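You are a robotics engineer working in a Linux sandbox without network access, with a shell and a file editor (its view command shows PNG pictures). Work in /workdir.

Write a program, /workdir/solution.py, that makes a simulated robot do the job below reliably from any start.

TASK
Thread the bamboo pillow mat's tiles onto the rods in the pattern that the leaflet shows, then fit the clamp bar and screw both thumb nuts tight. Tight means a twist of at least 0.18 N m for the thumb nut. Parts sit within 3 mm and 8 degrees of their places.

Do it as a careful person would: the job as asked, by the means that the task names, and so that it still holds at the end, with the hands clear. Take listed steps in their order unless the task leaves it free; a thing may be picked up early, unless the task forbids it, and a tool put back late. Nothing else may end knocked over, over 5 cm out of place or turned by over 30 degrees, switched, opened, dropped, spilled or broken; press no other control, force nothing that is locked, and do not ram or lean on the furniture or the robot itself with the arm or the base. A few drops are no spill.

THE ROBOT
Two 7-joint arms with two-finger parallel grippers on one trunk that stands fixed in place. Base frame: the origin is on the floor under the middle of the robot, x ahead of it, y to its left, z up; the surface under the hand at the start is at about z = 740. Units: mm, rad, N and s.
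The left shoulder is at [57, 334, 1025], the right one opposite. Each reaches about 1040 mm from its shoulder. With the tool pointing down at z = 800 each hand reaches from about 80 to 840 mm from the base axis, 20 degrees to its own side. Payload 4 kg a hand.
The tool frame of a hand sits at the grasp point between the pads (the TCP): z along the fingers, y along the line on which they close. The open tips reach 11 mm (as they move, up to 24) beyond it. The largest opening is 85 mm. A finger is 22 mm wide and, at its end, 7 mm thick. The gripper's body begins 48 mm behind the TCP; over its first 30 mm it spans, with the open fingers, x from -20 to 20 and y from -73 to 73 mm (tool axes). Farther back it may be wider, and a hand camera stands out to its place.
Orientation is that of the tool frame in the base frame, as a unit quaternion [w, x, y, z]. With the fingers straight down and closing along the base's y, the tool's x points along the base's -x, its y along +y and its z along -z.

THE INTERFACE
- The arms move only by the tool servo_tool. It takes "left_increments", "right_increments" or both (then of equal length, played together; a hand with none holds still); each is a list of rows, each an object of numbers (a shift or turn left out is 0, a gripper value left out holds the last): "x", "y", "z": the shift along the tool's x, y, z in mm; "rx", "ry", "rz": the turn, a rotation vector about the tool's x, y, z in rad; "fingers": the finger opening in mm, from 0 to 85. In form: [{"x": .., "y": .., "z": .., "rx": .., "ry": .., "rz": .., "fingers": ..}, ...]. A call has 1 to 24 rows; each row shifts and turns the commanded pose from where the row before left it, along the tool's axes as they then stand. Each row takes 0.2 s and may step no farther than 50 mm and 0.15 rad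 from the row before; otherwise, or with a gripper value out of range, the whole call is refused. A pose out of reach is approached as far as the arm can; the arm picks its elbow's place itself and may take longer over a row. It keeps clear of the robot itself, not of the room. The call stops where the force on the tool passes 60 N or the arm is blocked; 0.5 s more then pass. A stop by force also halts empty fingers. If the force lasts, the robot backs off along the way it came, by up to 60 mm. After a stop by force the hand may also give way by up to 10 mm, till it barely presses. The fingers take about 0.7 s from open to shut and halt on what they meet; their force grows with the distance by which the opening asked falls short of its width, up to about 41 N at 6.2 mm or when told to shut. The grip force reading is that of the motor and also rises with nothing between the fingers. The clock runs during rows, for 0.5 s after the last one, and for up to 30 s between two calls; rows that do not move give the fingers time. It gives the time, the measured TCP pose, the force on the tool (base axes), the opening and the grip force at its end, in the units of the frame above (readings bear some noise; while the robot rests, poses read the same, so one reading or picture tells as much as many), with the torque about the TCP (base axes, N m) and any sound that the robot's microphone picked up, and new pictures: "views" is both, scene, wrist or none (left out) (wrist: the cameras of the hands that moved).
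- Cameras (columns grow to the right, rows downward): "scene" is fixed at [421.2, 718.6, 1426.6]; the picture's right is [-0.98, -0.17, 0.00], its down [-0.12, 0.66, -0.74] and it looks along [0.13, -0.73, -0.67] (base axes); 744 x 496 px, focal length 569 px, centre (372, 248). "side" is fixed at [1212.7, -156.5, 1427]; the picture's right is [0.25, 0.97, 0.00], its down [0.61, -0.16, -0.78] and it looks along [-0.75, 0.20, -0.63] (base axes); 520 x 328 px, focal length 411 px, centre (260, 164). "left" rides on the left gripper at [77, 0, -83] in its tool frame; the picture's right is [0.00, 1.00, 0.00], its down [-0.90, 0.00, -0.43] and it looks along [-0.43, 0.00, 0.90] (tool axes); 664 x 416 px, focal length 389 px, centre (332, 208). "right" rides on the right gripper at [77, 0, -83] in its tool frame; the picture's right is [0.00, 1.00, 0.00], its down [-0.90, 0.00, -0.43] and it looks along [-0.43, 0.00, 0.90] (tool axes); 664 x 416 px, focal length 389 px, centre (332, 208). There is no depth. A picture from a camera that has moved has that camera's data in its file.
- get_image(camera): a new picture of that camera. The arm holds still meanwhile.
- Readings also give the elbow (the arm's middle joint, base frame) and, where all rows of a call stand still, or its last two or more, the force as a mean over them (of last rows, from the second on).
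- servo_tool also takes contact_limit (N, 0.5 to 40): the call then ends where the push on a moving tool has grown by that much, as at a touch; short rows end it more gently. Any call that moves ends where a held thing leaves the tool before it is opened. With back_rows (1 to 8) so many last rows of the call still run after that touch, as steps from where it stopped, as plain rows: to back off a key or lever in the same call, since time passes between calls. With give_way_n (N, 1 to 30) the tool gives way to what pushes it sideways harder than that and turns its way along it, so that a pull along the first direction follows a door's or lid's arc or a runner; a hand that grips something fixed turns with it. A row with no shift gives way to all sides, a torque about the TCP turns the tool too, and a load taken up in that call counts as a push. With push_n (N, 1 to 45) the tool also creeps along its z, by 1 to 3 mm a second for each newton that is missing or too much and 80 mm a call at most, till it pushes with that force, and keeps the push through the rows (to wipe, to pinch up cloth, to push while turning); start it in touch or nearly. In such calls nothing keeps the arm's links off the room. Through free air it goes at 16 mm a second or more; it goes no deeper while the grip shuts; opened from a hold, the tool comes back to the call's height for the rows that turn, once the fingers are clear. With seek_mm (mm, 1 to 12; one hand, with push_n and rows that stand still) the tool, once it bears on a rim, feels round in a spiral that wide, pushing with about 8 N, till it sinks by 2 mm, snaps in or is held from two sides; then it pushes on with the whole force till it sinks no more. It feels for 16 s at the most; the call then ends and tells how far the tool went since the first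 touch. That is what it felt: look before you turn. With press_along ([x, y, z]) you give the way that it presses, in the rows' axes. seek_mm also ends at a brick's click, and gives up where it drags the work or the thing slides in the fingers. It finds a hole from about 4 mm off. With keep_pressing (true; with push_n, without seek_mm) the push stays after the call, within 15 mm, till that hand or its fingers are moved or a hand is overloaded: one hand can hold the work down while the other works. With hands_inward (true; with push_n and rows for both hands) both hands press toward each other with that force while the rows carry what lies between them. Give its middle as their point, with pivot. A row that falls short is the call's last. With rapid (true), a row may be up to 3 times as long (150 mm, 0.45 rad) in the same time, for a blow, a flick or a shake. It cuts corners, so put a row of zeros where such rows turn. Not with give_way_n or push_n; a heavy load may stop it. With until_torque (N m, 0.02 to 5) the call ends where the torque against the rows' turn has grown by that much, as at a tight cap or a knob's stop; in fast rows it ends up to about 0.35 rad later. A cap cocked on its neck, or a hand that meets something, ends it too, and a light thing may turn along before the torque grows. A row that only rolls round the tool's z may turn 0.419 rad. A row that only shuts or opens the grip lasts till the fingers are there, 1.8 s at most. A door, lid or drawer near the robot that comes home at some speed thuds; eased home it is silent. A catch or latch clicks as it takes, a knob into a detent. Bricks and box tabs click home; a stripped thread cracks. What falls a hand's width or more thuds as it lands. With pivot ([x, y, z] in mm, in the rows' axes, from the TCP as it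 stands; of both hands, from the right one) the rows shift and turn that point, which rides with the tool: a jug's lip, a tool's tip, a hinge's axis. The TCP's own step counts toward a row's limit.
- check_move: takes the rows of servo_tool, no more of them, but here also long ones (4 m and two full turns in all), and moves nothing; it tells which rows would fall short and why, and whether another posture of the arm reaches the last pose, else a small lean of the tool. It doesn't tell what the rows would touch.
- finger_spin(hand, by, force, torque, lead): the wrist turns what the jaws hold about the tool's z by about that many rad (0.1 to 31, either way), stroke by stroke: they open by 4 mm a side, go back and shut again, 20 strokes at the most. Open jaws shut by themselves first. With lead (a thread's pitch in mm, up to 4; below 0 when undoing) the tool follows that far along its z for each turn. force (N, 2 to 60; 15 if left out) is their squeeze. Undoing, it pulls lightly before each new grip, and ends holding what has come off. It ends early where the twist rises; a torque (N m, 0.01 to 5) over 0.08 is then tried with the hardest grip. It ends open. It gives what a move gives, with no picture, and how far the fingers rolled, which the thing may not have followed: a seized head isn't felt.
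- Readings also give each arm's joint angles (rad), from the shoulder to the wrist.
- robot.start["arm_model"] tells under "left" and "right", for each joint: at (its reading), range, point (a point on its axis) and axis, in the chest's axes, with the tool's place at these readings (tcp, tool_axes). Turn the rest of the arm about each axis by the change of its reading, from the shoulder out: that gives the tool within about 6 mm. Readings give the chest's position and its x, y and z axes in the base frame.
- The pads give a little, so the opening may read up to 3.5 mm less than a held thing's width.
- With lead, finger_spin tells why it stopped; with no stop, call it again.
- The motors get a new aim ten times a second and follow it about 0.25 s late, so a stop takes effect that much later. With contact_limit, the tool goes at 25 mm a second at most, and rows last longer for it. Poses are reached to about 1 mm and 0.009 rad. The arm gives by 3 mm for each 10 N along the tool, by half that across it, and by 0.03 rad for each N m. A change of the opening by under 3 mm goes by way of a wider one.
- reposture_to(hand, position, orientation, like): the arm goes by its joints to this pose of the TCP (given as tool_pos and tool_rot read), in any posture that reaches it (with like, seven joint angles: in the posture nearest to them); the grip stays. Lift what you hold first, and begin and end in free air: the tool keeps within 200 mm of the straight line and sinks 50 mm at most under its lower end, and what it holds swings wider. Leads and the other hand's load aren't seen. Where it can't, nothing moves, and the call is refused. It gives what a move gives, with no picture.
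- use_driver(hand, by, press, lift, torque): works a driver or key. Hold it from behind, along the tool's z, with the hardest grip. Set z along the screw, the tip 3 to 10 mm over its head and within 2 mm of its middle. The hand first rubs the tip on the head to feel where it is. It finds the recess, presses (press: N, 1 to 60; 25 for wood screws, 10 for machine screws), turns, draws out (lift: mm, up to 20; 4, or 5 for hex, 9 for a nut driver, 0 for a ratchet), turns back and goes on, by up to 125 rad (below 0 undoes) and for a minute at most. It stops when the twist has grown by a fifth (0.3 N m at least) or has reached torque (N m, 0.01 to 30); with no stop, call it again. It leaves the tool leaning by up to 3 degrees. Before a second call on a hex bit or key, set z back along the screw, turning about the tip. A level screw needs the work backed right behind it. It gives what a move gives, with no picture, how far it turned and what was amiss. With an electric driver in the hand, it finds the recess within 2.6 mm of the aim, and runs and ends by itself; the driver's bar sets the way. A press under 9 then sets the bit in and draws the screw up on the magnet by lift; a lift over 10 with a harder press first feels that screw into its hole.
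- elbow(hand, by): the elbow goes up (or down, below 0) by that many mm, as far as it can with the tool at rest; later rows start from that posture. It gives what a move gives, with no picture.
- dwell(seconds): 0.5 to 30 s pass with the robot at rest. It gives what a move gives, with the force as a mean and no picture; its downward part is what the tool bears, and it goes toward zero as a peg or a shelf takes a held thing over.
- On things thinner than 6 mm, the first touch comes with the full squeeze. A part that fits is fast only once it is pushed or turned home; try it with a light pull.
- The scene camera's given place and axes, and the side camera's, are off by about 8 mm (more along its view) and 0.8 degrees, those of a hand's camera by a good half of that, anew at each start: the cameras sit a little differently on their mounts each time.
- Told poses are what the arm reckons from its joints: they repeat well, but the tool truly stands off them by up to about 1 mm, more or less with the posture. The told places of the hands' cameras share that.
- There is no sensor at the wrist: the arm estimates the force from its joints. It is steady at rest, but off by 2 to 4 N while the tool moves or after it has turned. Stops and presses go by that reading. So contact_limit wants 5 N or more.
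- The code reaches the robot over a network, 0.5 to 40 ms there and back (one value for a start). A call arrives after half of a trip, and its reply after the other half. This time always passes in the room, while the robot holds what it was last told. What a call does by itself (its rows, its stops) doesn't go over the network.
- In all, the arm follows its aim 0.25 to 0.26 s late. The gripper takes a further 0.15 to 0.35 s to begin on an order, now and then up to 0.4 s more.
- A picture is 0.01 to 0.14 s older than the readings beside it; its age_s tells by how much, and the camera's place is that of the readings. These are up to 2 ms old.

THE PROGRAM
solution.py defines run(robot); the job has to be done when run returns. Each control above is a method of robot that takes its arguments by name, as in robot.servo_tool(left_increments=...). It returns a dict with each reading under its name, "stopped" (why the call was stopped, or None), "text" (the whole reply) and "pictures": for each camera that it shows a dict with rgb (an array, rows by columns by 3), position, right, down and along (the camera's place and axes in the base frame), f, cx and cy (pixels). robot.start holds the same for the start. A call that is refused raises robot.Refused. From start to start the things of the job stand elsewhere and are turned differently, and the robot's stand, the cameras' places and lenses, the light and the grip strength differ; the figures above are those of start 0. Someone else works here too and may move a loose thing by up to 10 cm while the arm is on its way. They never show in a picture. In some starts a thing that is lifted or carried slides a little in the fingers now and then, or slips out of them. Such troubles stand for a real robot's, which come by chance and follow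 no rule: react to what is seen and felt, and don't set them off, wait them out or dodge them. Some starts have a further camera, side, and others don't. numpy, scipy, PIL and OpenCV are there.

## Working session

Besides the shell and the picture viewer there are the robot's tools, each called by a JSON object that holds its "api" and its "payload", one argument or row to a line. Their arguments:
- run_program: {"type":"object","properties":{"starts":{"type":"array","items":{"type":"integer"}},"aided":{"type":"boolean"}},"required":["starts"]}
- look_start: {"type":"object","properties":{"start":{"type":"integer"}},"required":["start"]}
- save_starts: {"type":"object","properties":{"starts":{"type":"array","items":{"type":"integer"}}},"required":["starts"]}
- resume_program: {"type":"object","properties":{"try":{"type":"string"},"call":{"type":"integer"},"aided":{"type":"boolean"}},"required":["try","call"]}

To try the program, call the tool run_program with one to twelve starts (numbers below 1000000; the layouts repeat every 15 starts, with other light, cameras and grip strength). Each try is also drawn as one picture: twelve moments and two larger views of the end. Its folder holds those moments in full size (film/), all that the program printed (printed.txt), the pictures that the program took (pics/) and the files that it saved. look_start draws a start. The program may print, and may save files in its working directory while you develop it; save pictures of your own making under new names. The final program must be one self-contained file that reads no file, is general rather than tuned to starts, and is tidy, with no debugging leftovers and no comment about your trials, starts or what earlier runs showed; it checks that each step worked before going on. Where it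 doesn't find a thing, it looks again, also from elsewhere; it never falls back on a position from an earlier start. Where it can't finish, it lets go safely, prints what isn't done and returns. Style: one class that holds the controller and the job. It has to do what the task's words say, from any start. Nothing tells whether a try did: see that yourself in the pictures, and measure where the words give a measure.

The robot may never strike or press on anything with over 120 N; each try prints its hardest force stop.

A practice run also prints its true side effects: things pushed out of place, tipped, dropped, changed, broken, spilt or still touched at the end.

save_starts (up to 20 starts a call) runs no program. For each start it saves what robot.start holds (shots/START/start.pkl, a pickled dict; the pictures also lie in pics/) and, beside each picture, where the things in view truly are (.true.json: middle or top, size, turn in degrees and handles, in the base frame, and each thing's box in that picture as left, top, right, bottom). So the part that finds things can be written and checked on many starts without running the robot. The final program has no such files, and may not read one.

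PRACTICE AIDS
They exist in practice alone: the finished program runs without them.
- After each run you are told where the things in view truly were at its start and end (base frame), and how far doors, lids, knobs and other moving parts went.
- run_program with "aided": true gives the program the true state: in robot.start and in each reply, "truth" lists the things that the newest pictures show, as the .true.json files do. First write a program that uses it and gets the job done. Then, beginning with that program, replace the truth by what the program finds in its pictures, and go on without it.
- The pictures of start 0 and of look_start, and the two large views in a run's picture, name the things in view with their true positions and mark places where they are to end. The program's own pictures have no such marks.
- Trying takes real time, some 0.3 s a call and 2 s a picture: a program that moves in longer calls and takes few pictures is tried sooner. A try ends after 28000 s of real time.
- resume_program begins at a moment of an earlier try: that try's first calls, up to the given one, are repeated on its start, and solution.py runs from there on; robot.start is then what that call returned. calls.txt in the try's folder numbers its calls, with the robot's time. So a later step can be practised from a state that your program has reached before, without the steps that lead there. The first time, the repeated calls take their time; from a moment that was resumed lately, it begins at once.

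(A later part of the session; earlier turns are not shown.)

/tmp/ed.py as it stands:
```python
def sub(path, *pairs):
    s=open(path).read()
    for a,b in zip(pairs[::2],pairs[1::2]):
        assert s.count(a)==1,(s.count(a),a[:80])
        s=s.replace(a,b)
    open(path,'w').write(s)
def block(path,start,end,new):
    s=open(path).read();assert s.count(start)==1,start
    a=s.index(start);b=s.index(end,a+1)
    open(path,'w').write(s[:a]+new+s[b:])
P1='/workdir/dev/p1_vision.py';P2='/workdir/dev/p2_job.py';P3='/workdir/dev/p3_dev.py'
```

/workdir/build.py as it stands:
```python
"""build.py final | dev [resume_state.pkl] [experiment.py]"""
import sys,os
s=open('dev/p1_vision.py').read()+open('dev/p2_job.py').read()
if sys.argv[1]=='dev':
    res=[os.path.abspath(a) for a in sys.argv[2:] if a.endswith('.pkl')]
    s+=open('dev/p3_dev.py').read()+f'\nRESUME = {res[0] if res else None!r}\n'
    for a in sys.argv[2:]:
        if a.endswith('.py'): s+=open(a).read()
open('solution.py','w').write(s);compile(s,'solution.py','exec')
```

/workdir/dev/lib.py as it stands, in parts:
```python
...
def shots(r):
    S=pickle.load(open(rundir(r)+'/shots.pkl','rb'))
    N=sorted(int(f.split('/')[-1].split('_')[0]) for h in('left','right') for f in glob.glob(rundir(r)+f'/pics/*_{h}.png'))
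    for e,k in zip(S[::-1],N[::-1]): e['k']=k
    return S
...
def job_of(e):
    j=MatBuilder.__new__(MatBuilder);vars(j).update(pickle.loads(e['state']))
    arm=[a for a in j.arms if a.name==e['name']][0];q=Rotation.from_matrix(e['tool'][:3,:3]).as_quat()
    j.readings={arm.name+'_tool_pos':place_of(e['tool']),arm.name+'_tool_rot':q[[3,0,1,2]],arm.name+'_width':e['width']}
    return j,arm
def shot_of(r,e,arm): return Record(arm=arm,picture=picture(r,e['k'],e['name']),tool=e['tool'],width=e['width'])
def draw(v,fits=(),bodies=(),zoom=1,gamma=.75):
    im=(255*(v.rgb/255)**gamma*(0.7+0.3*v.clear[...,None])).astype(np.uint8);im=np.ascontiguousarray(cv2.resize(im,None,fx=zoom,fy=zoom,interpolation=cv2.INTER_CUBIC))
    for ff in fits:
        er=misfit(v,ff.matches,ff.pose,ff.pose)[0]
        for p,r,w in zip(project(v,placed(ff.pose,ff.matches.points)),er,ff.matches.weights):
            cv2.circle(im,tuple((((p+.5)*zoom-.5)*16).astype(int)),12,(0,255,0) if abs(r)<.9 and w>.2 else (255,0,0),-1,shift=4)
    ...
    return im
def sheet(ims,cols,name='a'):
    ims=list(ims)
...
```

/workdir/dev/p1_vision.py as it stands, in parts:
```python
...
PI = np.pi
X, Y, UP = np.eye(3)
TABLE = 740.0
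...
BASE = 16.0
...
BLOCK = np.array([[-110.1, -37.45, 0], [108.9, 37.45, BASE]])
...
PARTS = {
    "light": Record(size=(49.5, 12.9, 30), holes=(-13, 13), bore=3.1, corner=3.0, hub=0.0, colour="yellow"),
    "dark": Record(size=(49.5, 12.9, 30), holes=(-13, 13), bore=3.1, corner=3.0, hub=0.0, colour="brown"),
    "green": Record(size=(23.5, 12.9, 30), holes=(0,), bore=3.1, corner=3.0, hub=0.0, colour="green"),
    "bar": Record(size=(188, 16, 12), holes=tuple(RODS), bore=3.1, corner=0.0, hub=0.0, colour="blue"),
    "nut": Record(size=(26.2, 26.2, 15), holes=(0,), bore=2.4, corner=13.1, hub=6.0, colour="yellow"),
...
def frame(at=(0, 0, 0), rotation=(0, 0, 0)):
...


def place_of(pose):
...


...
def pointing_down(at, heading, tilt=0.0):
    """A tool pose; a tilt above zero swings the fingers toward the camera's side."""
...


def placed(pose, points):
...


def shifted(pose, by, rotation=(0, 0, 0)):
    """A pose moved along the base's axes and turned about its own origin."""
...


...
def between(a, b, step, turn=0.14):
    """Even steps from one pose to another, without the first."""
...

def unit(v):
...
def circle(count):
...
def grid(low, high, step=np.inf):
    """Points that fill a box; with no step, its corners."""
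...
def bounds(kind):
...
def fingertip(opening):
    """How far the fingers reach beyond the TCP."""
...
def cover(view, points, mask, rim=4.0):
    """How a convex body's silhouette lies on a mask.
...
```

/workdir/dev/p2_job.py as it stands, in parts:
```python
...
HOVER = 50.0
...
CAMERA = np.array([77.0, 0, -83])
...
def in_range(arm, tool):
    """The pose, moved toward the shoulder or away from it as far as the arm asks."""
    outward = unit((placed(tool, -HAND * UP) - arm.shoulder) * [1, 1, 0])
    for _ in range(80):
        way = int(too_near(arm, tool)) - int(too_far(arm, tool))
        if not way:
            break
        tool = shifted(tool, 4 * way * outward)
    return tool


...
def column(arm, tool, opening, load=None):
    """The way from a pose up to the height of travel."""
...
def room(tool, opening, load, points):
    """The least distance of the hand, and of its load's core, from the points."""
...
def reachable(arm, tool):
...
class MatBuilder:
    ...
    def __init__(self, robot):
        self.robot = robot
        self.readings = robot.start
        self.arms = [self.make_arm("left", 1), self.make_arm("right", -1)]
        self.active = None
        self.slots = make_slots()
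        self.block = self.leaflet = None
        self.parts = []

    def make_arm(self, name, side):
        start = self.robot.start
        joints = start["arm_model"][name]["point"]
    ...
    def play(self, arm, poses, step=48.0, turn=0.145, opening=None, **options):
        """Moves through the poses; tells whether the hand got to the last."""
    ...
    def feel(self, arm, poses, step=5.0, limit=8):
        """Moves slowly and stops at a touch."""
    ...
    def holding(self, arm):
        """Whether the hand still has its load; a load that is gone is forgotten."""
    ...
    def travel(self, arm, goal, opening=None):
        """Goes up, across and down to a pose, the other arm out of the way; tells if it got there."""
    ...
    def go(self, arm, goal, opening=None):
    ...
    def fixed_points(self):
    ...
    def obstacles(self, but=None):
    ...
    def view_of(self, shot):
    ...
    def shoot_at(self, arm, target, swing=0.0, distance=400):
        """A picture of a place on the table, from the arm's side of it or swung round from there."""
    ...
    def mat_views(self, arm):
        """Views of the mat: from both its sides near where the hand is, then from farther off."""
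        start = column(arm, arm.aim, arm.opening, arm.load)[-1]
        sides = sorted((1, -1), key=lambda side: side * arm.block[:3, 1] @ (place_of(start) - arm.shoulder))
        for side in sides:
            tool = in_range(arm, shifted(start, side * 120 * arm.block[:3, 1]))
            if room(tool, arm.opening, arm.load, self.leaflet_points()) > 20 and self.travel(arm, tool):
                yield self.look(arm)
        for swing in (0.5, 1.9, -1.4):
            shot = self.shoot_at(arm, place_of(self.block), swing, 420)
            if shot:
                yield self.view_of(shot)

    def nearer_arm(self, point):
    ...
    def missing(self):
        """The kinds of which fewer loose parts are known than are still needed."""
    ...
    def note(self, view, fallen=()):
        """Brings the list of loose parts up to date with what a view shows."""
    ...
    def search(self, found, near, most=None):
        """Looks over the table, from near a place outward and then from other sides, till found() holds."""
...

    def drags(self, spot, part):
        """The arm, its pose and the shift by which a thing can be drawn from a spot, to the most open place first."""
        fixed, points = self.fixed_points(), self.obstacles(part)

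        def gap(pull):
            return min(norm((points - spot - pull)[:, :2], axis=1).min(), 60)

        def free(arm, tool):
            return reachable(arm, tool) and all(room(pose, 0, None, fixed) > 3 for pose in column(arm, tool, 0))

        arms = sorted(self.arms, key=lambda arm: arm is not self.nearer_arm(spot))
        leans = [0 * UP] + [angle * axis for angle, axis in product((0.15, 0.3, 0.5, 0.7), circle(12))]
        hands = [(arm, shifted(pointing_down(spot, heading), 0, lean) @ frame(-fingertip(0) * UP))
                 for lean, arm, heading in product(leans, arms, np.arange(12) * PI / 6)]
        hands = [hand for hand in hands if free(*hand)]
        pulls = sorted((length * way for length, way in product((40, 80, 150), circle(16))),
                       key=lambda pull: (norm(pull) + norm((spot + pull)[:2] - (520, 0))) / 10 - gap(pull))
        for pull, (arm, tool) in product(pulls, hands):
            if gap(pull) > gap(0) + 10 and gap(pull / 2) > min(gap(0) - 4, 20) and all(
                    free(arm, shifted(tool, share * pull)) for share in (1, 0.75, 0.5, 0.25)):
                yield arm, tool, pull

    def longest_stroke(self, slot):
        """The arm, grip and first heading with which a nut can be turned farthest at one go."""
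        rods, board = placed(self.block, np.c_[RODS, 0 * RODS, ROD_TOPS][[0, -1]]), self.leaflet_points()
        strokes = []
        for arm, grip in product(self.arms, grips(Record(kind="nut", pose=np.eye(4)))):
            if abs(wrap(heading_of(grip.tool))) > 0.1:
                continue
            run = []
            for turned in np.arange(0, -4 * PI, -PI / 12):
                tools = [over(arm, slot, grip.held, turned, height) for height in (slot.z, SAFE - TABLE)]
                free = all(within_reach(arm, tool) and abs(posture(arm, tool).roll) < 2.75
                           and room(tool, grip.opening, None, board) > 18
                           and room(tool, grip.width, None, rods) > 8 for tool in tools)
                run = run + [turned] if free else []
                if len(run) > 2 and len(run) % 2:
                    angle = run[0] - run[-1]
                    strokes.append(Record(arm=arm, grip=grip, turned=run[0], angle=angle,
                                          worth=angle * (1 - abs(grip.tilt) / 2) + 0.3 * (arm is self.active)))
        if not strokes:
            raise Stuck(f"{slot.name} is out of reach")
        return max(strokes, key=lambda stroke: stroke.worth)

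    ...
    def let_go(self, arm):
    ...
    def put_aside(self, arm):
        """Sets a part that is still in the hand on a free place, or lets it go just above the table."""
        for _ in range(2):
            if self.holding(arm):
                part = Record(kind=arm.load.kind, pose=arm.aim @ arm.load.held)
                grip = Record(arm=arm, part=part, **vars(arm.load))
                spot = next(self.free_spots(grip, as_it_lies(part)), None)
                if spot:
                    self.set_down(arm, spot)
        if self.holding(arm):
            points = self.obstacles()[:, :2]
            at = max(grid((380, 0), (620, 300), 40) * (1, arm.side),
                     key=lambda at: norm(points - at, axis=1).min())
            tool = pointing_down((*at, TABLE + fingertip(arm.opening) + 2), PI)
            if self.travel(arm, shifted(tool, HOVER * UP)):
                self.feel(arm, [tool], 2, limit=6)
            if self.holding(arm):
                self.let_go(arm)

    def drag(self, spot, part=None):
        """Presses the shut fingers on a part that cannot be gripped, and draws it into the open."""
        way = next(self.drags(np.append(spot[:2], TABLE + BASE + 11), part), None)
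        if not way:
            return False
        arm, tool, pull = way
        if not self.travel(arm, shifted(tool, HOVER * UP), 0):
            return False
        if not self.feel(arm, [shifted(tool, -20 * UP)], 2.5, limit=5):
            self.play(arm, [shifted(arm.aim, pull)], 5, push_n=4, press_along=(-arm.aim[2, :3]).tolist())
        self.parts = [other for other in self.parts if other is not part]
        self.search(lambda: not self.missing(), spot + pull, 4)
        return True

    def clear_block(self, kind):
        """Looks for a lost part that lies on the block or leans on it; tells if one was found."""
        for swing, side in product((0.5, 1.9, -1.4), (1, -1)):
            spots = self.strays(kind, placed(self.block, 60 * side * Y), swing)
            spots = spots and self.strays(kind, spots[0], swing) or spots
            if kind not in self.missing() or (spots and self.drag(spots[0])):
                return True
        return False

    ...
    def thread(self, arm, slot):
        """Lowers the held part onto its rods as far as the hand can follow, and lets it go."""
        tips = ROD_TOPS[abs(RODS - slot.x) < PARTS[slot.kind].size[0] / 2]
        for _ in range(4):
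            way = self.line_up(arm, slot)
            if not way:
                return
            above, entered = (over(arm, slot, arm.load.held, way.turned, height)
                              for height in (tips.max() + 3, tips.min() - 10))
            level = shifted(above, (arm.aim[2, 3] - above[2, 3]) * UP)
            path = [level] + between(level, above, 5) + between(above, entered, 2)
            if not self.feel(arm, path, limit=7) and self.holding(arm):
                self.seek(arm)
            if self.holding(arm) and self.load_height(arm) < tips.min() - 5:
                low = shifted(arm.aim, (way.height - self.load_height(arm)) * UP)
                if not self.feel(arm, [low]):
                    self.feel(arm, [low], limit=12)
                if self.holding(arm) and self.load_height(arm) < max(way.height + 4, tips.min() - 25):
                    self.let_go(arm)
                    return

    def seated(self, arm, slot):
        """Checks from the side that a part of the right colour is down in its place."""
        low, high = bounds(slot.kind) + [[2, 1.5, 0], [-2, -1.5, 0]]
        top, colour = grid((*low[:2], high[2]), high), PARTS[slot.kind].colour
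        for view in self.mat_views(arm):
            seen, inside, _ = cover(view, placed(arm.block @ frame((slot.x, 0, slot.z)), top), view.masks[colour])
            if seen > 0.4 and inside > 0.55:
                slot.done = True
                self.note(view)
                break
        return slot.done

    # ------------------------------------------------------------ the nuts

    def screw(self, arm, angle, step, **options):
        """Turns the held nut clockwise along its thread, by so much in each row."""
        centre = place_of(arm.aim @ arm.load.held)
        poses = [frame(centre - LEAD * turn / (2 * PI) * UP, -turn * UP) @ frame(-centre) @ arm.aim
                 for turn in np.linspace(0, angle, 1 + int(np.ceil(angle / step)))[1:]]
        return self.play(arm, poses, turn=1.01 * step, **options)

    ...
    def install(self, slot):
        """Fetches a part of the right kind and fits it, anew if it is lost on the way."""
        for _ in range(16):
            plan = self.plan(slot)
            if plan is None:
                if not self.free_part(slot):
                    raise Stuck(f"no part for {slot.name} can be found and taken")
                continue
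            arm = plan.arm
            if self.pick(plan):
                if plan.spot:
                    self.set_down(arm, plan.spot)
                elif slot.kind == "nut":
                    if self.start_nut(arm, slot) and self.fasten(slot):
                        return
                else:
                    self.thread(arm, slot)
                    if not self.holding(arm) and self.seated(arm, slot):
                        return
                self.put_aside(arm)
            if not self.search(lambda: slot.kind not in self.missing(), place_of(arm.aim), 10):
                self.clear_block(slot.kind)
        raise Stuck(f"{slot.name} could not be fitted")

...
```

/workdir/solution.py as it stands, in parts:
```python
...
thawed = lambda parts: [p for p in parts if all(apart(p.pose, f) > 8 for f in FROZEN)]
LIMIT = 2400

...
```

```bash
cd /workdir; python3 dev/brief.py 017 | grep -v "^  File\|raise Sys" | sed 's/ line_up:None seated:False//g; s/search:False/sF/g; s/DROP\[[^]]*\]/DROP/g; s/  *14 [lr]* .*\] | \[3/ [3/' | cut -c1-1000; grep -h "drag \|  touch\|off .* False" runs/017_start166/log.txt | cut -c1-170 | head -14
```

```text
## 017_start166 [32]g L T940 seek[0.0,0.8,-25.9] off | [46]l L DROP30 sF s1 s1 T812 off drag:True L-0.20+relay LOAD(T 0.22 0.97 [0.7, -5.7, 0.3] -2.0) T772 sd L-0.55+relay sd L T941 off | [149]d L DROP30 L-0.55+relay LOAD(T 0.13 0.93 [0.7, 0.9, 3.3] 2.0) sd L | [198]l L DROP45 sF s1 s1 T812 off drag:True NOPLAN T789 off sF drag:True NOPLAN s1 s1 T787 off sF drag:True NOPLAN s1 s1 T786 off sF drag:True NOPLAN s1 s1 T786 o sF drag:True NOPLAN s1 s1 T786 off sF drag:True NOPLAN s1 s1 T786 off sF drag:True NOPLAN s1 s1 T788 off sF drag:True NOPLAN s1 s1 T788 off sF drag:True NOPLAN s1 s1 T786 off sF drag:True NOPLAN s1 s1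 T788 off sF drag:True NOPLAN s1 s1 T788 off sF drag:True NOPLAN s1 s1 T788 off sF drag:True NOPLAN s1 s1 T789 off sF drag:True NOPLAN s1 s1 T788 off sF drag:True NOPLAN s1 s1 T787 off sF drag:True | END  by the red mark', 'the other thumb nut'] t 1105.2 real 2163
## 017_start168  14 llrrrrrrllll [ 2.4 -1.  -7.9][-4.8 -4.1  3.4] [-2.8  0.5  8.3][ 9.5 -3.8  2.8] | [43]g L | [55]l R DROP30 R0.65+relay sd R-0.55+relay T761 sd R | [119]d R DROP45 sF s1 s1 T810 off drag:True R-0.20+relay sd R-0.55+relay sd R | [216]l R DROP30 R-0.20+relay sd R-0.55+relay sd R | [282]g R | [295]d R | [307]d R0.35 DROP30 R0.95+relay sd R | [358]l R DROP45 R-0.55+relay sd R | [408]g L DROP30 sF s1 s1 T809 off drag:True L-0.35+relay o off LOAD(T 0.11 0.85 [0.4, -7.5, 0.6] -1.0) sd L-0.55+relay LOAD(T 0.11 0.93 [-0.3, 1.9, 1.9] 0.0) sd L LOAD(T 0.50 0.75 [-0.4, 0.6, -2.2] -5.0) T939 off | [514]l L0.20
SystemError: real time is up
## 017_start173 [34]g L T940 seek[0.8,3.2,-80.2] off | [47]l L DROP45 sF s1 s1 T811 off drag:True NOPLAN T777 drag:True R+relay sd R-0.55+relay sd R | [149]d R DROP30 sF s1 s1 T811 off sF drag:True NOPLAN s1 s1 T812 off o sF drag:True NOPLAN s1 s1 T811 off drag:True NOPLAN T778 off o drag:True R-0.20+relay sd R-0.55+relay sd R | [291]l R DROP30 NOPLAN T778 drag:True R+relay T765 sd R-0.55+relay sd R | [361]g L DROP30 L-0.20+relay sd R-0.55+relay sd R | [425]d R DROP30 NOPLAN T777 drag:True R+relay sd R-0.55+relay sd R | [494]d R
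SystemError: real time is up
## 017_start175 [32]g L | [44]l L STOP(the held thing left the ) go:False DROP30 L-0.20+relay LOAD(T 0.78 0.97 [-1.7, -1.2, -0.3] 1.0) sd R-0.55+relay sd R | [107]d R DROP30 R0.80+relay LOAD(T 0.23 0.85 [0.0, -2.0, 4.7] -0.0) sd R0.20 | [156]l R | [169]g R LOAD(T 0.56 0.93 [-0.2, -0.4, -2.3] 8.0) T943 seek[0.9,2.2,-80.3] off | [183]d R DROP45 line_up:None | [201]d L DROP60 sF s2 s2 T795 off sF drag:True NOPLAN s2 s2 T795 off unwind:None sF drag:True NOPLAN s2 s2 T795 off sF drag:True NOPLAN s2 s2 T795 off o unwind:None sF drag:True NOPLAN s2 s2 T795 off unwind:None sF drag:True NOPLAN s2 s2 T795 off o sF drag:True NOPLAN s2 s2 T795 off unwind:None sF drag:True NOPLAN s2 s2 T795 off sF drag:True NOPLAN s2 s2 T795 off unwind:None sF drag:True NOPLAN s2 s2 T795 off sF drag:True NOPLAN s2 s2 T794 off unwind:None sF drag:True NOPLAN s2 s2 T795 off unwind:None sF drag:True NOPLAN s2 s2 T796 off sF drag:True NOPLAN s2 s2
SystemError: real time is up
[41]    touch <543.6 -115.8 940.5 y-88.1> goal <544.0 -116.0 930.3 y-88.1> F [-0.6, 0.3, -1.5] w 12.8
[42]    off left False <544.5 -114.5 861.0 y-88.1> [  0.9   1.3 -79.5] [-2.8 -2.9  0. ] [0.654, 1.016, -0.244, 0.827, 0.213, 1.318, 0.696]
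[103]    touch <505.7 -60.4 812.4 y148.0> goal <505.2 -60.0 768.1 y148.0> F [0.5, -0.6, 1.5] w 0.0
[104]    off right False <441.7 34.3 783.1 y148.0> [ -0.1  -0.9 -29.3] [-0.  0. -0.] [0.75, 0.855, -0.445, 1.768, 1.22, 0.885, 0.613]
[108]   drag [516.3 -63.  762. ] None -> True cpu 5
[118]    touch <448.1 93.4 772.0 y-89.7> goal <447.3 93.9 769.1 y-89.9> F [-0.2, -1.1, 1.3] w 49.6
[144]    touch <537.7 25.8 941.4 y-87.5> goal <538.1 25.9 918.2 y-87.7> F [-0.2, 0.8, 1.8] w 12.8
[145]    off left False <537.4 26.3 861.6 y-87.6> [ -0.3   0.5 -79.8] [-2.8 -0.1 -1.4] [0.115, 0.988, -0.981, 1.297, 0.815, 1.267, 0.419]
[255]    touch <504.9 -55.5 812.4 y148.1> goal <504.6 -55.0 768.1 y148.0> F [2.6, -0.7, 1.7] w 0.0
[256]    off right False <440.5 38.9 787.7 y148.1> [ -0.5  -1.2 -24.7] [-0.  0. -0.] [0.768, 0.843, -0.426, 1.758, 1.189, 0.874, 0.641]
[262]   drag [515.7 -58.  762. ] None -> True cpu 6
[266]    touch <486.1 -71.9 789.1 y150.4> goal <484.9 -71.5 769.9 y150.7> F [0.5, -0.8, 2.5] w 0.0
[267]    off right False <453.3 -94.1 778.0 y150.4> [  0.5   0.  -11.1] [ 0. -0. -0.] [0.461, 0.778, -0.419, 1.845, 0.901, 0.789, 1.122]
[275]   drag [489.9 -76.5 747. ] {kind=light pose=<477.4 -84.7 747.0 y123.0> score=1.46 misses=0} -> True cpu 5
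```

```bash
cd /workdir && cat > /tmp/t6.py <<'E'
exec(open('/workdir/dev/lib.py').read())
R='017_start175';S=shots(R)
ims=[]
for e in S:
    if 192<e['n']<=201:
        j,a=job_of(e);v=j.view_of(shot_of(R,e,a));slot=[s for s in j.slots if not s.done][0]
        low, high = bounds(slot.kind) + [[2, 1.5, 0], [-2, -1.5, 0]]
        top=placed(a.block @ frame((slot.x, 0, slot.z)),grid((*low[:2], high[2]), high))
        print(e['n'],e['tag'],slot.name,cover(v,top,v.masks[PARTS[slot.kind].colour]))
        ims.append(draw(v,bodies=[top]))
sheet(ims[-2:],2)
E
python3 /tmp/t6.py
```

```text
194 mat_views tile 2 of row 2 (1.0, np.float64(0.004037685060565276), np.float64(0.01600985221674877))
196 mat_views tile 2 of row 2 (1.0, np.float64(0.3104977821586989), np.float64(0.3168141592920354))
199 shoot_at tile 2 of row 2 (1.0, np.float64(0.0773286467486819), np.float64(0.22537878787878787))
201 shoot_at tile 2 of row 2 (1.0, np.float64(0.5887573964497042), np.float64(0.35611510791366907))
```

View /workdir/v/a.png

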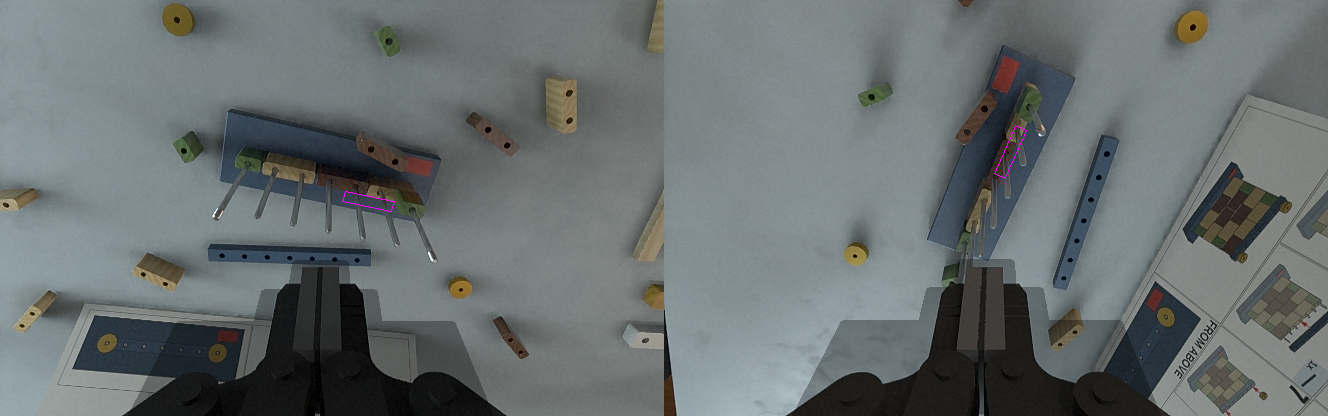

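```bash
cd /workdir && cat > /tmp/t7.py <<'E'
exec(open('/workdir/dev/lib.py').read())
for R in('015_start0','015_start3','015_start9','014_start6','014_start11','014_start107','014_start114'):
    out=[]
    for e in shots(R):
        if e['tag']=='mat_views':
            j,a=job_of(e);slot=[s for s in j.slots if not s.done][0]
            eye=placed(inv(a.block),placed(e['tool'],CAMERA));out.append('%.2f'%(abs(eye[1])/(eye[2]-slot.z-PARTS[slot.kind].size[2])))
    print(R,*out)
E
python3 /tmp/t7.py
```

```text
015_start0 0.50 0.51 0.50 0.50 0.56 0.57 0.58 0.58 0.73 0.67 0.67 0.67 0.69 0.80 0.81 0.79 0.88 0.87
015_start3 0.51 0.50 0.50 0.50 0.57 0.57 0.51 0.56 0.67 0.62 0.60 0.69 0.73 0.73 0.72 0.68 0.72
015_start9 0.50 0.50 0.49 0.50 0.57 0.57 0.50 0.57 0.67 0.66 0.57 0.61 0.80 0.67 0.67 0.80 0.72
014_start6 0.50 0.46 0.48 0.50 0.51 0.51 0.53 0.57 0.67 0.59 0.61 0.59 0.69 0.69 1.20 0.81 0.79
014_start11 0.41 0.50 0.50 0.49 0.57 0.57 0.58 0.56 0.67 0.66 0.61 0.64 0.79 0.80 0.80 0.79 0.88
014_start107 0.50 0.50 0.50 0.50 0.58 0.57 0.87 0.19 0.57 0.58 0.66 0.66 0.59 0.66 0.80 0.73 0.71 0.63 0.67 0.89
014_start114 0.50 0.50 0.50 0.50 0.57 0.57 0.50 0.58 0.67 0.67 0.67 0.62 0.81 0.68 0.67
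```

```bash
cd /workdir && cat > /tmp/e6.py <<'E'
exec(open('/tmp/ed.py').read())
block(P2,'    def seated(self, arm, slot):','    # ------------------------------------------------------------ the nuts','''    def seated(self, arm, slot, proofs):
        """Checks in so many views from the side that a part of the right colour is down in its place."""
        low, high = bounds(slot.kind) + [[2, 1.5, 0], [-2, -1.5, 0]]
        top, mask, votes = grid((*low[:2], high[2]), high), PARTS[slot.kind].colour, []
        for view in self.mat_views(arm):
            place = arm.block @ frame((slot.x, 0, slot.z))
            seen, inside, _ = cover(view, placed(place, top), view.masks[mask])
            _, aside, above = placed(inv(place), place_of(view.pose)) - top.mean(0)
            if seen > 0.4 and abs(aside) > 0.35 * above:
                votes.append(inside > 0.55)
            slot.done = sum(votes) == proofs
            if slot.done or len(votes) - sum(votes) > 3 - proofs:
                self.note(view)
                break
        return slot.done

''')
sub(P2,'''        for swing in (0.5, 1.9, -1.4):
            shot = self.shoot_at(arm, place_of(self.block), swing, 420)
''','''        for swing, side in product((0.5, 1.9, -1.4), sides):
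            shot = self.shoot_at(arm, placed(self.block, 80 * side * Y), swing, 420)
''',
'''        """Lowers the held part onto its rods as far as the hand can follow, and lets it go."""''','''        """Lowers the held part onto its rods as far as the hand can follow; tells if it was let go there."""''',
'''            if not way:
                return
            above, entered''','''            if not way:
                return False
            above, entered''',
'''                    self.let_go(arm)
                    return

    def seated''','''                    self.let_go(arm)
                    return True
        return False

    def seated''',
'''                    self.thread(arm, slot)
                    if not self.holding(arm) and self.seated(arm, slot):''','''                    released = self.thread(arm, slot)
                    if not self.holding(arm) and self.seated(arm, slot, 1 if released else 2):''')
block(P2,'    def drags(self, spot, part):','    def longest_stroke','''    def drags(self, spot, part, lead):
        """Ways to draw a thing from a spot, to the most open place first.

        Each is an arm, its pose with the fingertips some way short of the spot, and its shift.
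        """
        fixed, points = self.fixed_points(), self.obstacles(part)

        def gap(pull):
            return min(norm((points - spot - pull)[:, :2], axis=1).min(), 60)

        def free(arm, tool):
            return reachable(arm, tool) and all(room(pose, 0, None, fixed) > 3 for pose in column(arm, tool, 0))

        arms = sorted(self.arms, key=lambda arm: arm is not self.nearer_arm(spot))
        leans = [0 * UP] + [angle * axis for angle, axis in product((0.15, 0.3, 0.5, 0.7), circle(12))]
        hands = [(arm, shifted(pointing_down(spot, heading), 0, lean) @ frame(-fingertip(0) * UP))
                 for lean, arm, heading in product(leans, arms, np.arange(12) * PI / 6)]
        hands = [hand for hand in hands if free(*hand)][:60]
        pulls = sorted((length * way for length, way in product((40, 80, 150), circle(16))),
                       key=lambda pull: (norm(pull) + norm((spot + pull)[:2] - (520, 0))) / 10 - gap(pull))
        for pull in [pull for pull in pulls if gap(pull) > gap(0) + 10 and gap(pull / 2) > min(gap(0) - 4, 20)]:
            back = -lead * unit(pull)
            for arm, tool in hands:
                if all(free(arm, shifted(tool, by)) for by in np.linspace(back, pull, 6)):
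                    yield arm, shifted(tool, back), pull - back

''')
block(P2,'    def drag(self, spot, part=None):','    def clear_block','''    def drag(self, spot, part=None):
        """Draws a part that cannot be gripped into the open: in turn with the shut fingers on it and behind it."""
        spot = np.append(spot[:2], TABLE + BASE + 11)
        self.leads.reverse()
        way = next((way for lead in self.leads for way in self.drags(spot, part, lead)), None)
        if not way:
            return False
        arm, tool, pull = way
        if not self.travel(arm, shifted(tool, HOVER * UP), 0):
            return False
        self.feel(arm, [shifted(tool, -24 * UP)], 2.5, limit=5)
        under_way = shifted(arm.aim, 12 * unit(pull))
        self.play(arm, between(arm.aim, under_way, 1.5) + [shifted(arm.aim, pull)], 6,
                  push_n=6, press_along=(-arm.aim[2, :3]).tolist())
        self.parts = [other for other in self.parts if other is not part]
        self.search(lambda: not self.missing(), place_of(tool) + pull, 4)
        return True

''')
sub(P2,'''        self.parts = []

    def make_arm''','''        self.parts = []
        self.leads = [38.0, 0.0]

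    def make_arm''')
E
python3 /tmp/e6.py; cat > /tmp/t4.py <<'E'
exec(open('/workdir/dev/lib.py').read())
for R,spot in(('017_start166',(487,-71)),('017_start175',(515,-28)),('017_start175',(519,51)),('017_start173',(551,20)),('016_start172',(668,85)),('016_start165',(566,58))):
    j,a=job_of(shots(R)[-1])
    for lead in(0,38):
        t=time.time();w=next(j.drags(np.array([*spot,767.]),None,lead),None)
        print(R,placed(inv(j.block),[*spot,740])[:2],lead,w and (w[0].name,w[1][:3,2].round(2).tolist(),placed(inv(j.block),placed(w[1],24*UP))[:2],(w[2]@j.block[:3,:3])[:2]),round(time.time()-t,1))
E
python3 /tmp/t4.py
```

```text
017_start166 [ 29.7 -54.2] 0 ('right', [0.21, -0.21, -0.96], array([ 29.7, -54.2]), array([ 20.8, -34.2])) 4.4
017_start166 [ 29.7 -54.2] 38 ('right', [0.46, -0.12, -0.88], array([ 10. , -21.7]), array([ 40.6, -66.6])) 4.4
017_start175 [ 32.5 -29. ] 0 ('left', [0.46, -0.12, -0.88], array([ 32.5, -29. ]), array([ 25.8, -75.7])) 4.2
017_start175 [ 32.5 -29. ] 38 ('left', [0.46, -0.12, -0.88], array([ -5.5, -26.6]), array([187.6, -12.1])) 6.0
017_start175 [-46.4 -35.5] 0 ('right', [0.34, -0.34, -0.88], array([-46.4, -35.5]), array([  99. , -112.7])) 4.1
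017_start175 [-46.4 -35.5] 38 ('right', [0.46, -0.46, -0.76], array([-80.5, -18.7]), array([168.7, -83. ])) 4.4
017_start173 [ -7.  -29.9] 0 ('right', [0.46, -0.12, -0.88], array([ -7. , -29.9]), array([  5.8, -39.6])) 4.0
017_start173 [ -7.  -29.9] 38 ('right', [0.46, -0.12, -0.88], array([ 30.6, -24.4]), array([-186. ,  -27.5])) 5.1
016_start172 [  9.7 -53.4] 0 ('left', [-0.21, -0.21, -0.96], array([  9.7, -53.4]), array([39.4, -7. ])) 3.0
016_start172 [  9.7 -53.4] 38 None 2.9
016_start165 [ 4.9 37.7] 0 ('right', [-0.46, 0.46, -0.76], array([ 4.9, 37.7]), array([149. , -17.2])) 4.5
016_start165 [ 4.9 37.7] 38 ('right', [-0.34, 0.34, -0.88], array([-32.9,  42.1]), array([186.8, -21.5])) 4.0
```

```bash
cd /workdir && cat > /tmp/e7.py <<'E'
exec(open('/tmp/ed.py').read())
sub(P2,'''            back = -lead * unit(pull)
            for arm, tool in hands:
                if all(free(arm, shifted(tool, by)) for by in np.linspace(back, pull, 6)):
                    yield arm, shifted(tool, back), pull - back
''','''            path = np.linspace(-lead * unit(pull), pull, 7)
            off_block = (abs(placed(inv(self.block), spot + path)) - BLOCK[1])[:, :2].max(1)
            for arm, tool in hands if off_block.min() >= min(off_block[0], 20) else ():
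                if all(free(arm, shifted(tool, by)) for by in path):
                    yield arm, shifted(tool, path[0]), pull - path[0]
''','''        Each is an arm, its pose with the fingertips some way short of the spot, and its shift.
''','''        Each is an arm, its pose with the fingertips some way short of the spot, and its shift,
        which never leads toward the block.
''')
E
python3 /tmp/e7.py; python3 /tmp/t4.py; ls runs/017_start166/state* runs/017_start175/state*; grep -c . runs/017_start166/calls.txt
```

```text
017_start166 [ 29.7 -54.2] 0 ('right', [0.21, -0.21, -0.96], array([ 29.7, -54.2]), array([ 20.8, -34.2])) 3.7
017_start166 [ 29.7 -54.2] 38 ('right', [0.46, -0.12, -0.88], array([ 10. , -21.7]), array([ 40.6, -66.6])) 3.9
017_start175 [ 32.5 -29. ] 0 ('left', [0.46, -0.12, -0.88], array([ 32.5, -29. ]), array([ 25.8, -75.7])) 3.8
017_start175 [ 32.5 -29. ] 38 ('left', [0.46, -0.12, -0.88], array([ -5.5, -26.6]), array([187.6, -12.1])) 4.7
017_start175 [-46.4 -35.5] 0 ('right', [0.34, -0.34, -0.88], array([-46.4, -35.5]), array([  99. , -112.7])) 3.8
017_start175 [-46.4 -35.5] 38 ('right', [0.46, -0.46, -0.76], array([-80.5, -18.7]), array([168.7, -83. ])) 4.0
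017_start173 [ -7.  -29.9] 0 ('right', [0.46, -0.12, -0.88], array([ -7. , -29.9]), array([  5.8, -39.6])) 3.7
017_start173 [ -7.  -29.9] 38 ('right', [0.46, -0.12, -0.88], array([ 30.6, -24.4]), array([-186. ,  -27.5])) 4.3
016_start172 [  9.7 -53.4] 0 ('left', [-0.21, -0.21, -0.96], array([  9.7, -53.4]), array([39.4, -7. ])) 2.9
016_start172 [  9.7 -53.4] 38 None 2.8
016_start165 [ 4.9 37.7] 0 ('right', [-0.34, 0.34, -0.88], array([ 4.9, 37.7]), array([144.2,  41.2])) 3.6
016_start165 [ 4.9 37.7] 38 ('right', [-0.46, 0.46, -0.76], array([-31.7,  27.3]), array([180.8,  51.6])) 3.7
runs/017_start166/state149.pkl
runs/017_start166/state198.pkl
runs/017_start166/state32.pkl
runs/017_start166/state46.pkl
runs/017_start175/state107.pkl
runs/017_start175/state156.pkl
runs/017_start175/state169.pkl
runs/017_start175/state183.pkl
runs/017_start175/state201.pkl
runs/017_start175/state32.pkl
runs/017_start175/state44.pkl
502
```

```bash
cd /workdir && sed -i 's/^LIMIT = 2400/LIMIT = 3300 if 150 <= START < 200 else 9000/' dev/e7.py && python3 build.py dev dev/e7.py && python3 -c "import ast;ast.parse(open('solution.py').read())"
```

```text
(no output)
```

{"api": "run_program", "payload": {
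  "starts": [166,175,106,108,111,122]
}}

```text
start 166: the program ran to its end; ended at 2103 s after 893 calls; force stops 0; side effects: none; picture: runs/018_start166/film.png
truly, at the start (base frame, mm): threading block middle [541.0, -38.0, 820.0], turned -88.0 degrees; bamboo tile middle [440.0, -13.0, 755.0], turned 114.0 degrees; bamboo tile middle [492.0, -384.0, 755.0], turned -171.0 degrees; bamboo tile middle [607.0, 137.0, 755.0], turned 17.0 degrees; half tile middle [724.0, -141.0, 755.0], turned -66.0 degrees; bamboo tile middle [621.0, -76.0, 755.0], turned -69.0 degrees; bamboo tile middle [525.0, 191.0, 755.0], turned -157.0 degrees; bamboo tile middle [497.0, -193.0, 755.0], turned -80.0 degrees; half tile middle [639.0, 58.0, 755.0], turned -126.0 degrees; bamboo tile middle [767.0, 296.0, 755.0], turned -117.0 degrees; bamboo tile middle [414.0, -262.0, 755.0], turned 148.0 degrees; bamboo tile middle [443.0, -155.0, 755.0], turned -37.0 degrees; half tile middle [794.0, -338.0, 755.0], turned 114.0 degrees; bamboo tile middle [489.0, 133.0, 755.0], turned 175.0 degrees; bamboo tile middle [685.0, 150.0, 755.0], turned 73.0 degrees; bamboo tile middle [337.0, 129.0, 755.0], turned -170.0 degrees
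truly, at the end (base frame, mm): threading block middle [541.0, -38.0, 820.0], turned -88.0 degrees; bamboo tile middle [543.0, -102.0, 801.0], turned -88.0 degrees; bamboo tile middle [541.0, -25.0, 771.0], turned 92.0 degrees; bamboo tile middle [542.0, -77.0, 771.0], turned -88.0 degrees; half tile middle [544.0, -116.0, 831.0], turned -88.0 degrees; bamboo tile middle [621.0, -76.0, 755.0], turned -69.0 degrees; bamboo tile middle [539.0, 1.0, 801.0], turned -87.0 degrees; bamboo tile middle [538.0, 27.0, 831.0], turned -88.0 degrees; half tile middle [538.0, 41.0, 801.0], turned 92.0 degrees; bamboo tile middle [767.0, 296.0, 755.0], turned -117.0 degrees; bamboo tile middle [541.0, -50.0, 801.0], turned -88.0 degrees; bamboo tile middle [542.0, -77.0, 831.0], turned -88.0 degrees; half tile middle [794.0, -338.0, 755.0], turned 114.0 degrees; bamboo tile middle [538.0, 28.0, 771.0], turned 91.0 degrees; bamboo tile middle [685.0, 150.0, 755.0], turned 73.0 degrees; bamboo tile middle [540.0, -25.0, 831.0], turned -87.0 degrees
CRASH

start 175: the program ran to its end; ended at 2034 s after 903 calls; force stops 0; side effects: none; picture: runs/018_start175/film.png
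truly, at the start (base frame, mm): threading block middle [549.0, 3.0, 820.0], turned -98.0 degrees; bamboo tile middle [765.0, -340.0, 755.0], turned 140.0 degrees; bamboo tile middle [405.0, -31.0, 755.0], turned 115.0 degrees; bamboo tile middle [384.0, 293.0, 755.0], turned 12.0 degrees; half tile middle [612.0, -184.0, 755.0], turned 116.0 degrees; bamboo tile middle [309.0, 150.0, 755.0], turned 35.0 degrees; bamboo tile middle [753.0, 255.0, 755.0], turned -135.0 degrees; bamboo tile middle [614.0, -339.0, 755.0], turned 99.0 degrees; half tile middle [611.0, 213.0, 755.0], turned 112.0 degrees; bamboo tile middle [462.0, 219.0, 755.0], turned -160.0 degrees; bamboo tile middle [507.0, -231.0, 755.0], turned 105.0 degrees; bamboo tile middle [692.0, -183.0, 755.0], turned 65.0 degrees; half tile middle [537.0, -140.0, 755.0], turned -151.0 degrees; bamboo tile middle [604.0, 282.0, 755.0], turned 130.0 degrees; bamboo tile middle [344.0, -101.0, 755.0], turned 25.0 degrees; bamboo tile middle [496.0, 160.0, 755.0], turned -121.0 degrees
truly, at the end (base frame, mm): threading block middle [549.0, 2.0, 820.0], turned -98.0 degrees; bamboo tile middle [765.0, -340.0, 755.0], turned 140.0 degrees; bamboo tile middle [552.0, 15.0, 771.0], turned -97.0 degrees; bamboo tile middle [479.0, -43.0, 746.0], turned -73.0 degrees; half tile middle [560.0, 80.0, 801.0], turned -98.0 degrees; bamboo tile middle [547.0, -10.0, 801.0], turned -99.0 degrees; bamboo tile middle [753.0, 255.0, 755.0], turned -135.0 degrees; bamboo tile middle [558.0, 66.0, 831.0], turned -98.0 degrees; half tile middle [540.0, -76.0, 771.0], turned 95.0 degrees; bamboo tile middle [462.0, 219.0, 755.0], turned -160.0 degrees; bamboo tile middle [554.0, 41.0, 801.0], turned 83.0 degrees; bamboo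 tile middle [541.0, -62.0, 801.0], turned 85.0 degrees; half tile middle [538.0, -75.0, 831.0], turned -89.0 degrees; bamboo tile middle [558.0, 67.0, 771.0], turned -101.0 degrees; bamboo tile middle [544.0, -36.0, 771.0], turned 82.0 degrees; bamboo tile middle [550.0, 16.0, 831.0], turned 82.0 degrees
CRASH

start 106: the program ran to its end; ended at 1042 s after 452 calls; force stops 0; side effects: none; picture: runs/018_start106/film.png
truly, at the start (base frame, mm): threading block middle [541.0, -38.0, 820.0], turned -88.0 degrees; bamboo tile middle [440.0, -13.0, 755.0], turned 114.0 degrees; bamboo tile middle [492.0, -384.0, 755.0], turned -171.0 degrees; bamboo tile middle [607.0, 137.0, 755.0], turned 17.0 degrees; half tile middle [724.0, -141.0, 755.0], turned -66.0 degrees; bamboo tile middle [621.0, -76.0, 755.0], turned -69.0 degrees; bamboo tile middle [525.0, 191.0, 755.0], turned -157.0 degrees; bamboo tile middle [497.0, -193.0, 755.0], turned -80.0 degrees; half tile middle [639.0, 58.0, 755.0], turned -126.0 degrees; bamboo tile middle [767.0, 296.0, 755.0], turned -117.0 degrees; bamboo tile middle [414.0, -262.0, 755.0], turned 148.0 degrees; bamboo tile middle [443.0, -155.0, 755.0], turned -37.0 degrees; half tile middle [794.0, -338.0, 755.0], turned 114.0 degrees; bamboo tile middle [489.0, 133.0, 755.0], turned 175.0 degrees; bamboo tile middle [685.0, 150.0, 755.0], turned 73.0 degrees; bamboo tile middle [337.0, 129.0, 755.0], turned -170.0 degrees
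truly, at the end (base frame, mm): threading block middle [541.0, -38.0, 820.0], turned -88.0 degrees; bamboo tile middle [543.0, -103.0, 801.0], turned 92.0 degrees; bamboo tile middle [541.0, -50.0, 801.0], turned -88.0 degrees; bamboo tile middle [543.0, -76.0, 771.0], turned -88.0 degrees; half tile middle [543.0, -116.0, 831.0], turned 92.0 degrees; bamboo tile middle [543.0, -102.0, 861.0], turned -88.0 degrees; bamboo tile middle [541.0, -25.0, 771.0], turned 93.0 degrees; bamboo tile middle [539.0, 27.0, 831.0], turned -88.0 degrees; half tile middle [537.0, 41.0, 801.0], turned 92.0 degrees; bamboo tile middle [541.0, -51.0, 861.0], turned 92.0 degrees; bamboo tile middle [540.0, -25.0, 831.0], turned -88.0 degrees; bamboo tile middle [542.0, -77.0, 831.0], turned 92.0 degrees; half tile middle [537.0, 40.0, 861.0], turned -88.0 degrees; bamboo tile middle [539.0, 27.0, 771.0], turned 92.0 degrees; bamboo tile middle [539.0, 1.0, 861.0], turned 92.0 degrees; bamboo tile middle [539.0, 2.0, 801.0], turned 92.0 degrees
The mat is built and both nuts are tight.

start 108: the program ran to its end; ended at 995 s after 437 calls; force stops 0; side effects: none; picture: runs/018_start108/film.png
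truly, at the start (base frame, mm): threading block middle [589.0, -62.0, 820.0], turned -171.0 degrees; bamboo tile middle [721.0, -337.0, 755.0], turned 17.0 degrees; bamboo tile middle [835.0, -266.0, 755.0], turned 42.0 degrees; bamboo tile middle [646.0, 133.0, 755.0], turned -177.0 degrees; half tile middle [669.0, 87.0, 755.0], turned -127.0 degrees; bamboo tile middle [798.0, 120.0, 755.0], turned -65.0 degrees; bamboo tile middle [559.0, 42.0, 755.0], turned 99.0 degrees; bamboo tile middle [614.0, -172.0, 755.0], turned -66.0 degrees; half tile middle [706.0, 164.0, 755.0], turned 86.0 degrees; bamboo tile middle [542.0, 253.0, 755.0], turned 166.0 degrees; bamboo tile middle [692.0, -212.0, 755.0], turned -113.0 degrees; bamboo tile middle [768.0, -216.0, 755.0], turned -42.0 degrees; half tile middle [542.0, -221.0, 755.0], turned -69.0 degrees; bamboo tile middle [477.0, 72.0, 755.0], turned -27.0 degrees; bamboo tile middle [500.0, -172.0, 755.0], turned 85.0 degrees; bamboo tile middle [866.0, 281.0, 755.0], turned -32.0 degrees
truly, at the end (base frame, mm): threading block middle [589.0, -63.0, 820.0], turned -171.0 degrees; bamboo tile middle [653.0, -53.0, 771.0], turned 9.0 degrees; bamboo tile middle [576.0, -64.0, 801.0], turned 9.0 degrees; bamboo tile middle [627.0, -57.0, 861.0], turned -171.0 degrees; half tile middle [512.0, -75.0, 831.0], turned -171.0 degrees; bamboo tile middle [602.0, -60.0, 831.0], turned 9.0 degrees; bamboo tile middle [627.0, -57.0, 801.0], turned 9.0 degrees; bamboo tile middle [550.0, -68.0, 771.0], turned 9.0 degrees; half tile middle [511.0, -74.0, 771.0], turned -173.0 degrees; bamboo tile middle [654.0, -52.0, 831.0], turned -171.0 degrees; bamboo tile middle [602.0, -61.0, 771.0], turned -171.0 degrees; bamboo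 tile middle [576.0, -65.0, 861.0], turned 9.0 degrees; half tile middle [666.0, -50.0, 801.0], turned -171.0 degrees; bamboo tile middle [551.0, -69.0, 831.0], turned 9.0 degrees; bamboo tile middle [525.0, -72.0, 801.0], turned -172.0 degrees; bamboo tile middle [525.0, -73.0, 861.0], turned 9.0 degrees
The mat is built and both nuts are tight.

start 111: the program ran to its end; ended at 1155 s after 576 calls; force stops 0; side effects: none; picture: runs/018_start111/film.png
truly, at the start (base frame, mm): threading block middle [726.0, 104.0, 820.0], turned 163.0 degrees; bamboo tile middle [584.0, -177.0, 755.0], turned -137.0 degrees; bamboo tile middle [596.0, 3.0, 755.0], turned 10.0 degrees; bamboo tile middle [832.0, 297.0, 755.0], turned 34.0 degrees; half tile middle [608.0, -93.0, 755.0], turned -67.0 degrees; bamboo tile middle [680.0, 229.0, 755.0], turned 142.0 degrees; bamboo tile middle [761.0, 251.0, 755.0], turned -171.0 degrees; bamboo tile middle [702.0, -140.0, 755.0], turned -7.0 degrees; half tile middle [563.0, 388.0, 755.0], turned 25.0 degrees; bamboo tile middle [460.0, 309.0, 755.0], turned 99.0 degrees; bamboo tile middle [795.0, -74.0, 755.0], turned 90.0 degrees; bamboo tile middle [706.0, -2.0, 755.0], turned 175.0 degrees; half tile middle [498.0, -103.0, 755.0], turned -8.0 degrees; bamboo tile middle [531.0, -46.0, 755.0], turned -3.0 degrees; bamboo tile middle [722.0, -82.0, 755.0], turned -71.0 degrees; bamboo tile middle [497.0, 222.0, 755.0], turned -158.0 degrees
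truly, at the end (base frame, mm): threading block middle [726.0, 104.0, 820.0], turned 163.0 degrees; bamboo tile middle [714.0, 108.0, 861.0], turned -18.0 degrees; bamboo tile middle [713.0, 108.0, 801.0], turned -18.0 degrees; bamboo tile middle [789.0, 85.0, 831.0], turned -17.0 degrees; half tile middle [801.0, 82.0, 861.0], turned -17.0 degrees; bamboo tile middle [739.0, 100.0, 771.0], turned 162.0 degrees; bamboo tile middle [764.0, 93.0, 801.0], turned 162.0 degrees; bamboo tile middle [763.0, 92.0, 861.0], turned -17.0 degrees; half tile middle [801.0, 81.0, 801.0], turned -16.0 degrees; bamboo tile middle [689.0, 115.0, 771.0], turned 163.0 degrees; bamboo tile middle [664.0, 124.0, 861.0], turned -17.0 degrees; bamboo tile middle [788.0, 85.0, 771.0], turned 163.0 degrees; half tile middle [651.0, 127.0, 831.0], turned -17.0 degrees; bamboo tile middle [664.0, 123.0, 801.0], turned -17.0 degrees; bamboo tile middle [690.0, 116.0, 831.0], turned -18.0 degrees; bamboo tile middle [739.0, 101.0, 831.0], turned 163.0 degrees
The mat is built and both nuts are tight.

start 122: the program ran to its end; ended at 1111 s after 481 calls; force stops 0; side effects: none; picture: runs/018_start122/film.png
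truly, at the start (base frame, mm): threading block middle [513.0, -65.0, 820.0], turned -5.0 degrees; bamboo tile middle [640.0, -375.0, 755.0], turned -46.0 degrees; bamboo tile middle [694.0, -275.0, 755.0], turned 132.0 degrees; bamboo tile middle [802.0, 223.0, 755.0], turned 166.0 degrees; half tile middle [639.0, -225.0, 755.0], turned 67.0 degrees; bamboo tile middle [751.0, 0.0, 755.0], turned -68.0 degrees; bamboo tile middle [644.0, 204.0, 755.0], turned -78.0 degrees; bamboo tile middle [679.0, -179.0, 755.0], turned 92.0 degrees; half tile middle [561.0, 196.0, 755.0], turned 26.0 degrees; bamboo tile middle [776.0, 104.0, 755.0], turned 173.0 degrees; bamboo tile middle [468.0, -414.0, 755.0], turned 54.0 degrees; bamboo tile middle [638.0, -310.0, 755.0], turned -83.0 degrees; half tile middle [615.0, -179.0, 755.0], turned 136.0 degrees; bamboo tile middle [449.0, 69.0, 755.0], turned 88.0 degrees; bamboo tile middle [456.0, -276.0, 755.0], turned 14.0 degrees; bamboo tile middle [880.0, 221.0, 755.0], turned 12.0 degrees
truly, at the end (base frame, mm): threading block middle [514.0, -64.0, 820.0], turned -5.0 degrees; bamboo tile middle [553.0, -68.0, 771.0], turned -5.0 degrees; bamboo tile middle [474.0, -62.0, 801.0], turned 176.0 degrees; bamboo tile middle [474.0, -61.0, 861.0], turned 175.0 degrees; half tile middle [592.0, -71.0, 771.0], turned -5.0 degrees; bamboo tile middle [501.0, -64.0, 831.0], turned -5.0 degrees; bamboo tile middle [527.0, -66.0, 801.0], turned -5.0 degrees; bamboo tile middle [450.0, -58.0, 831.0], turned -5.0 degrees; half tile middle [592.0, -72.0, 831.0], turned -6.0 degrees; bamboo tile middle [527.0, -66.0, 861.0], turned 175.0 degrees; bamboo tile middle [501.0, -63.0, 771.0], turned -5.0 degrees; bamboo tile middle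 [553.0, -69.0, 831.0], turned 175.0 degrees; half tile middle [436.0, -59.0, 801.0], turned 174.0 degrees; bamboo tile middle [579.0, -70.0, 801.0], turned 175.0 degrees; bamboo tile middle [450.0, -60.0, 771.0], turned -5.0 degrees; bamboo tile middle [578.0, -71.0, 861.0], turned -4.0 degrees
The mat is built and both nuts are tight.
```

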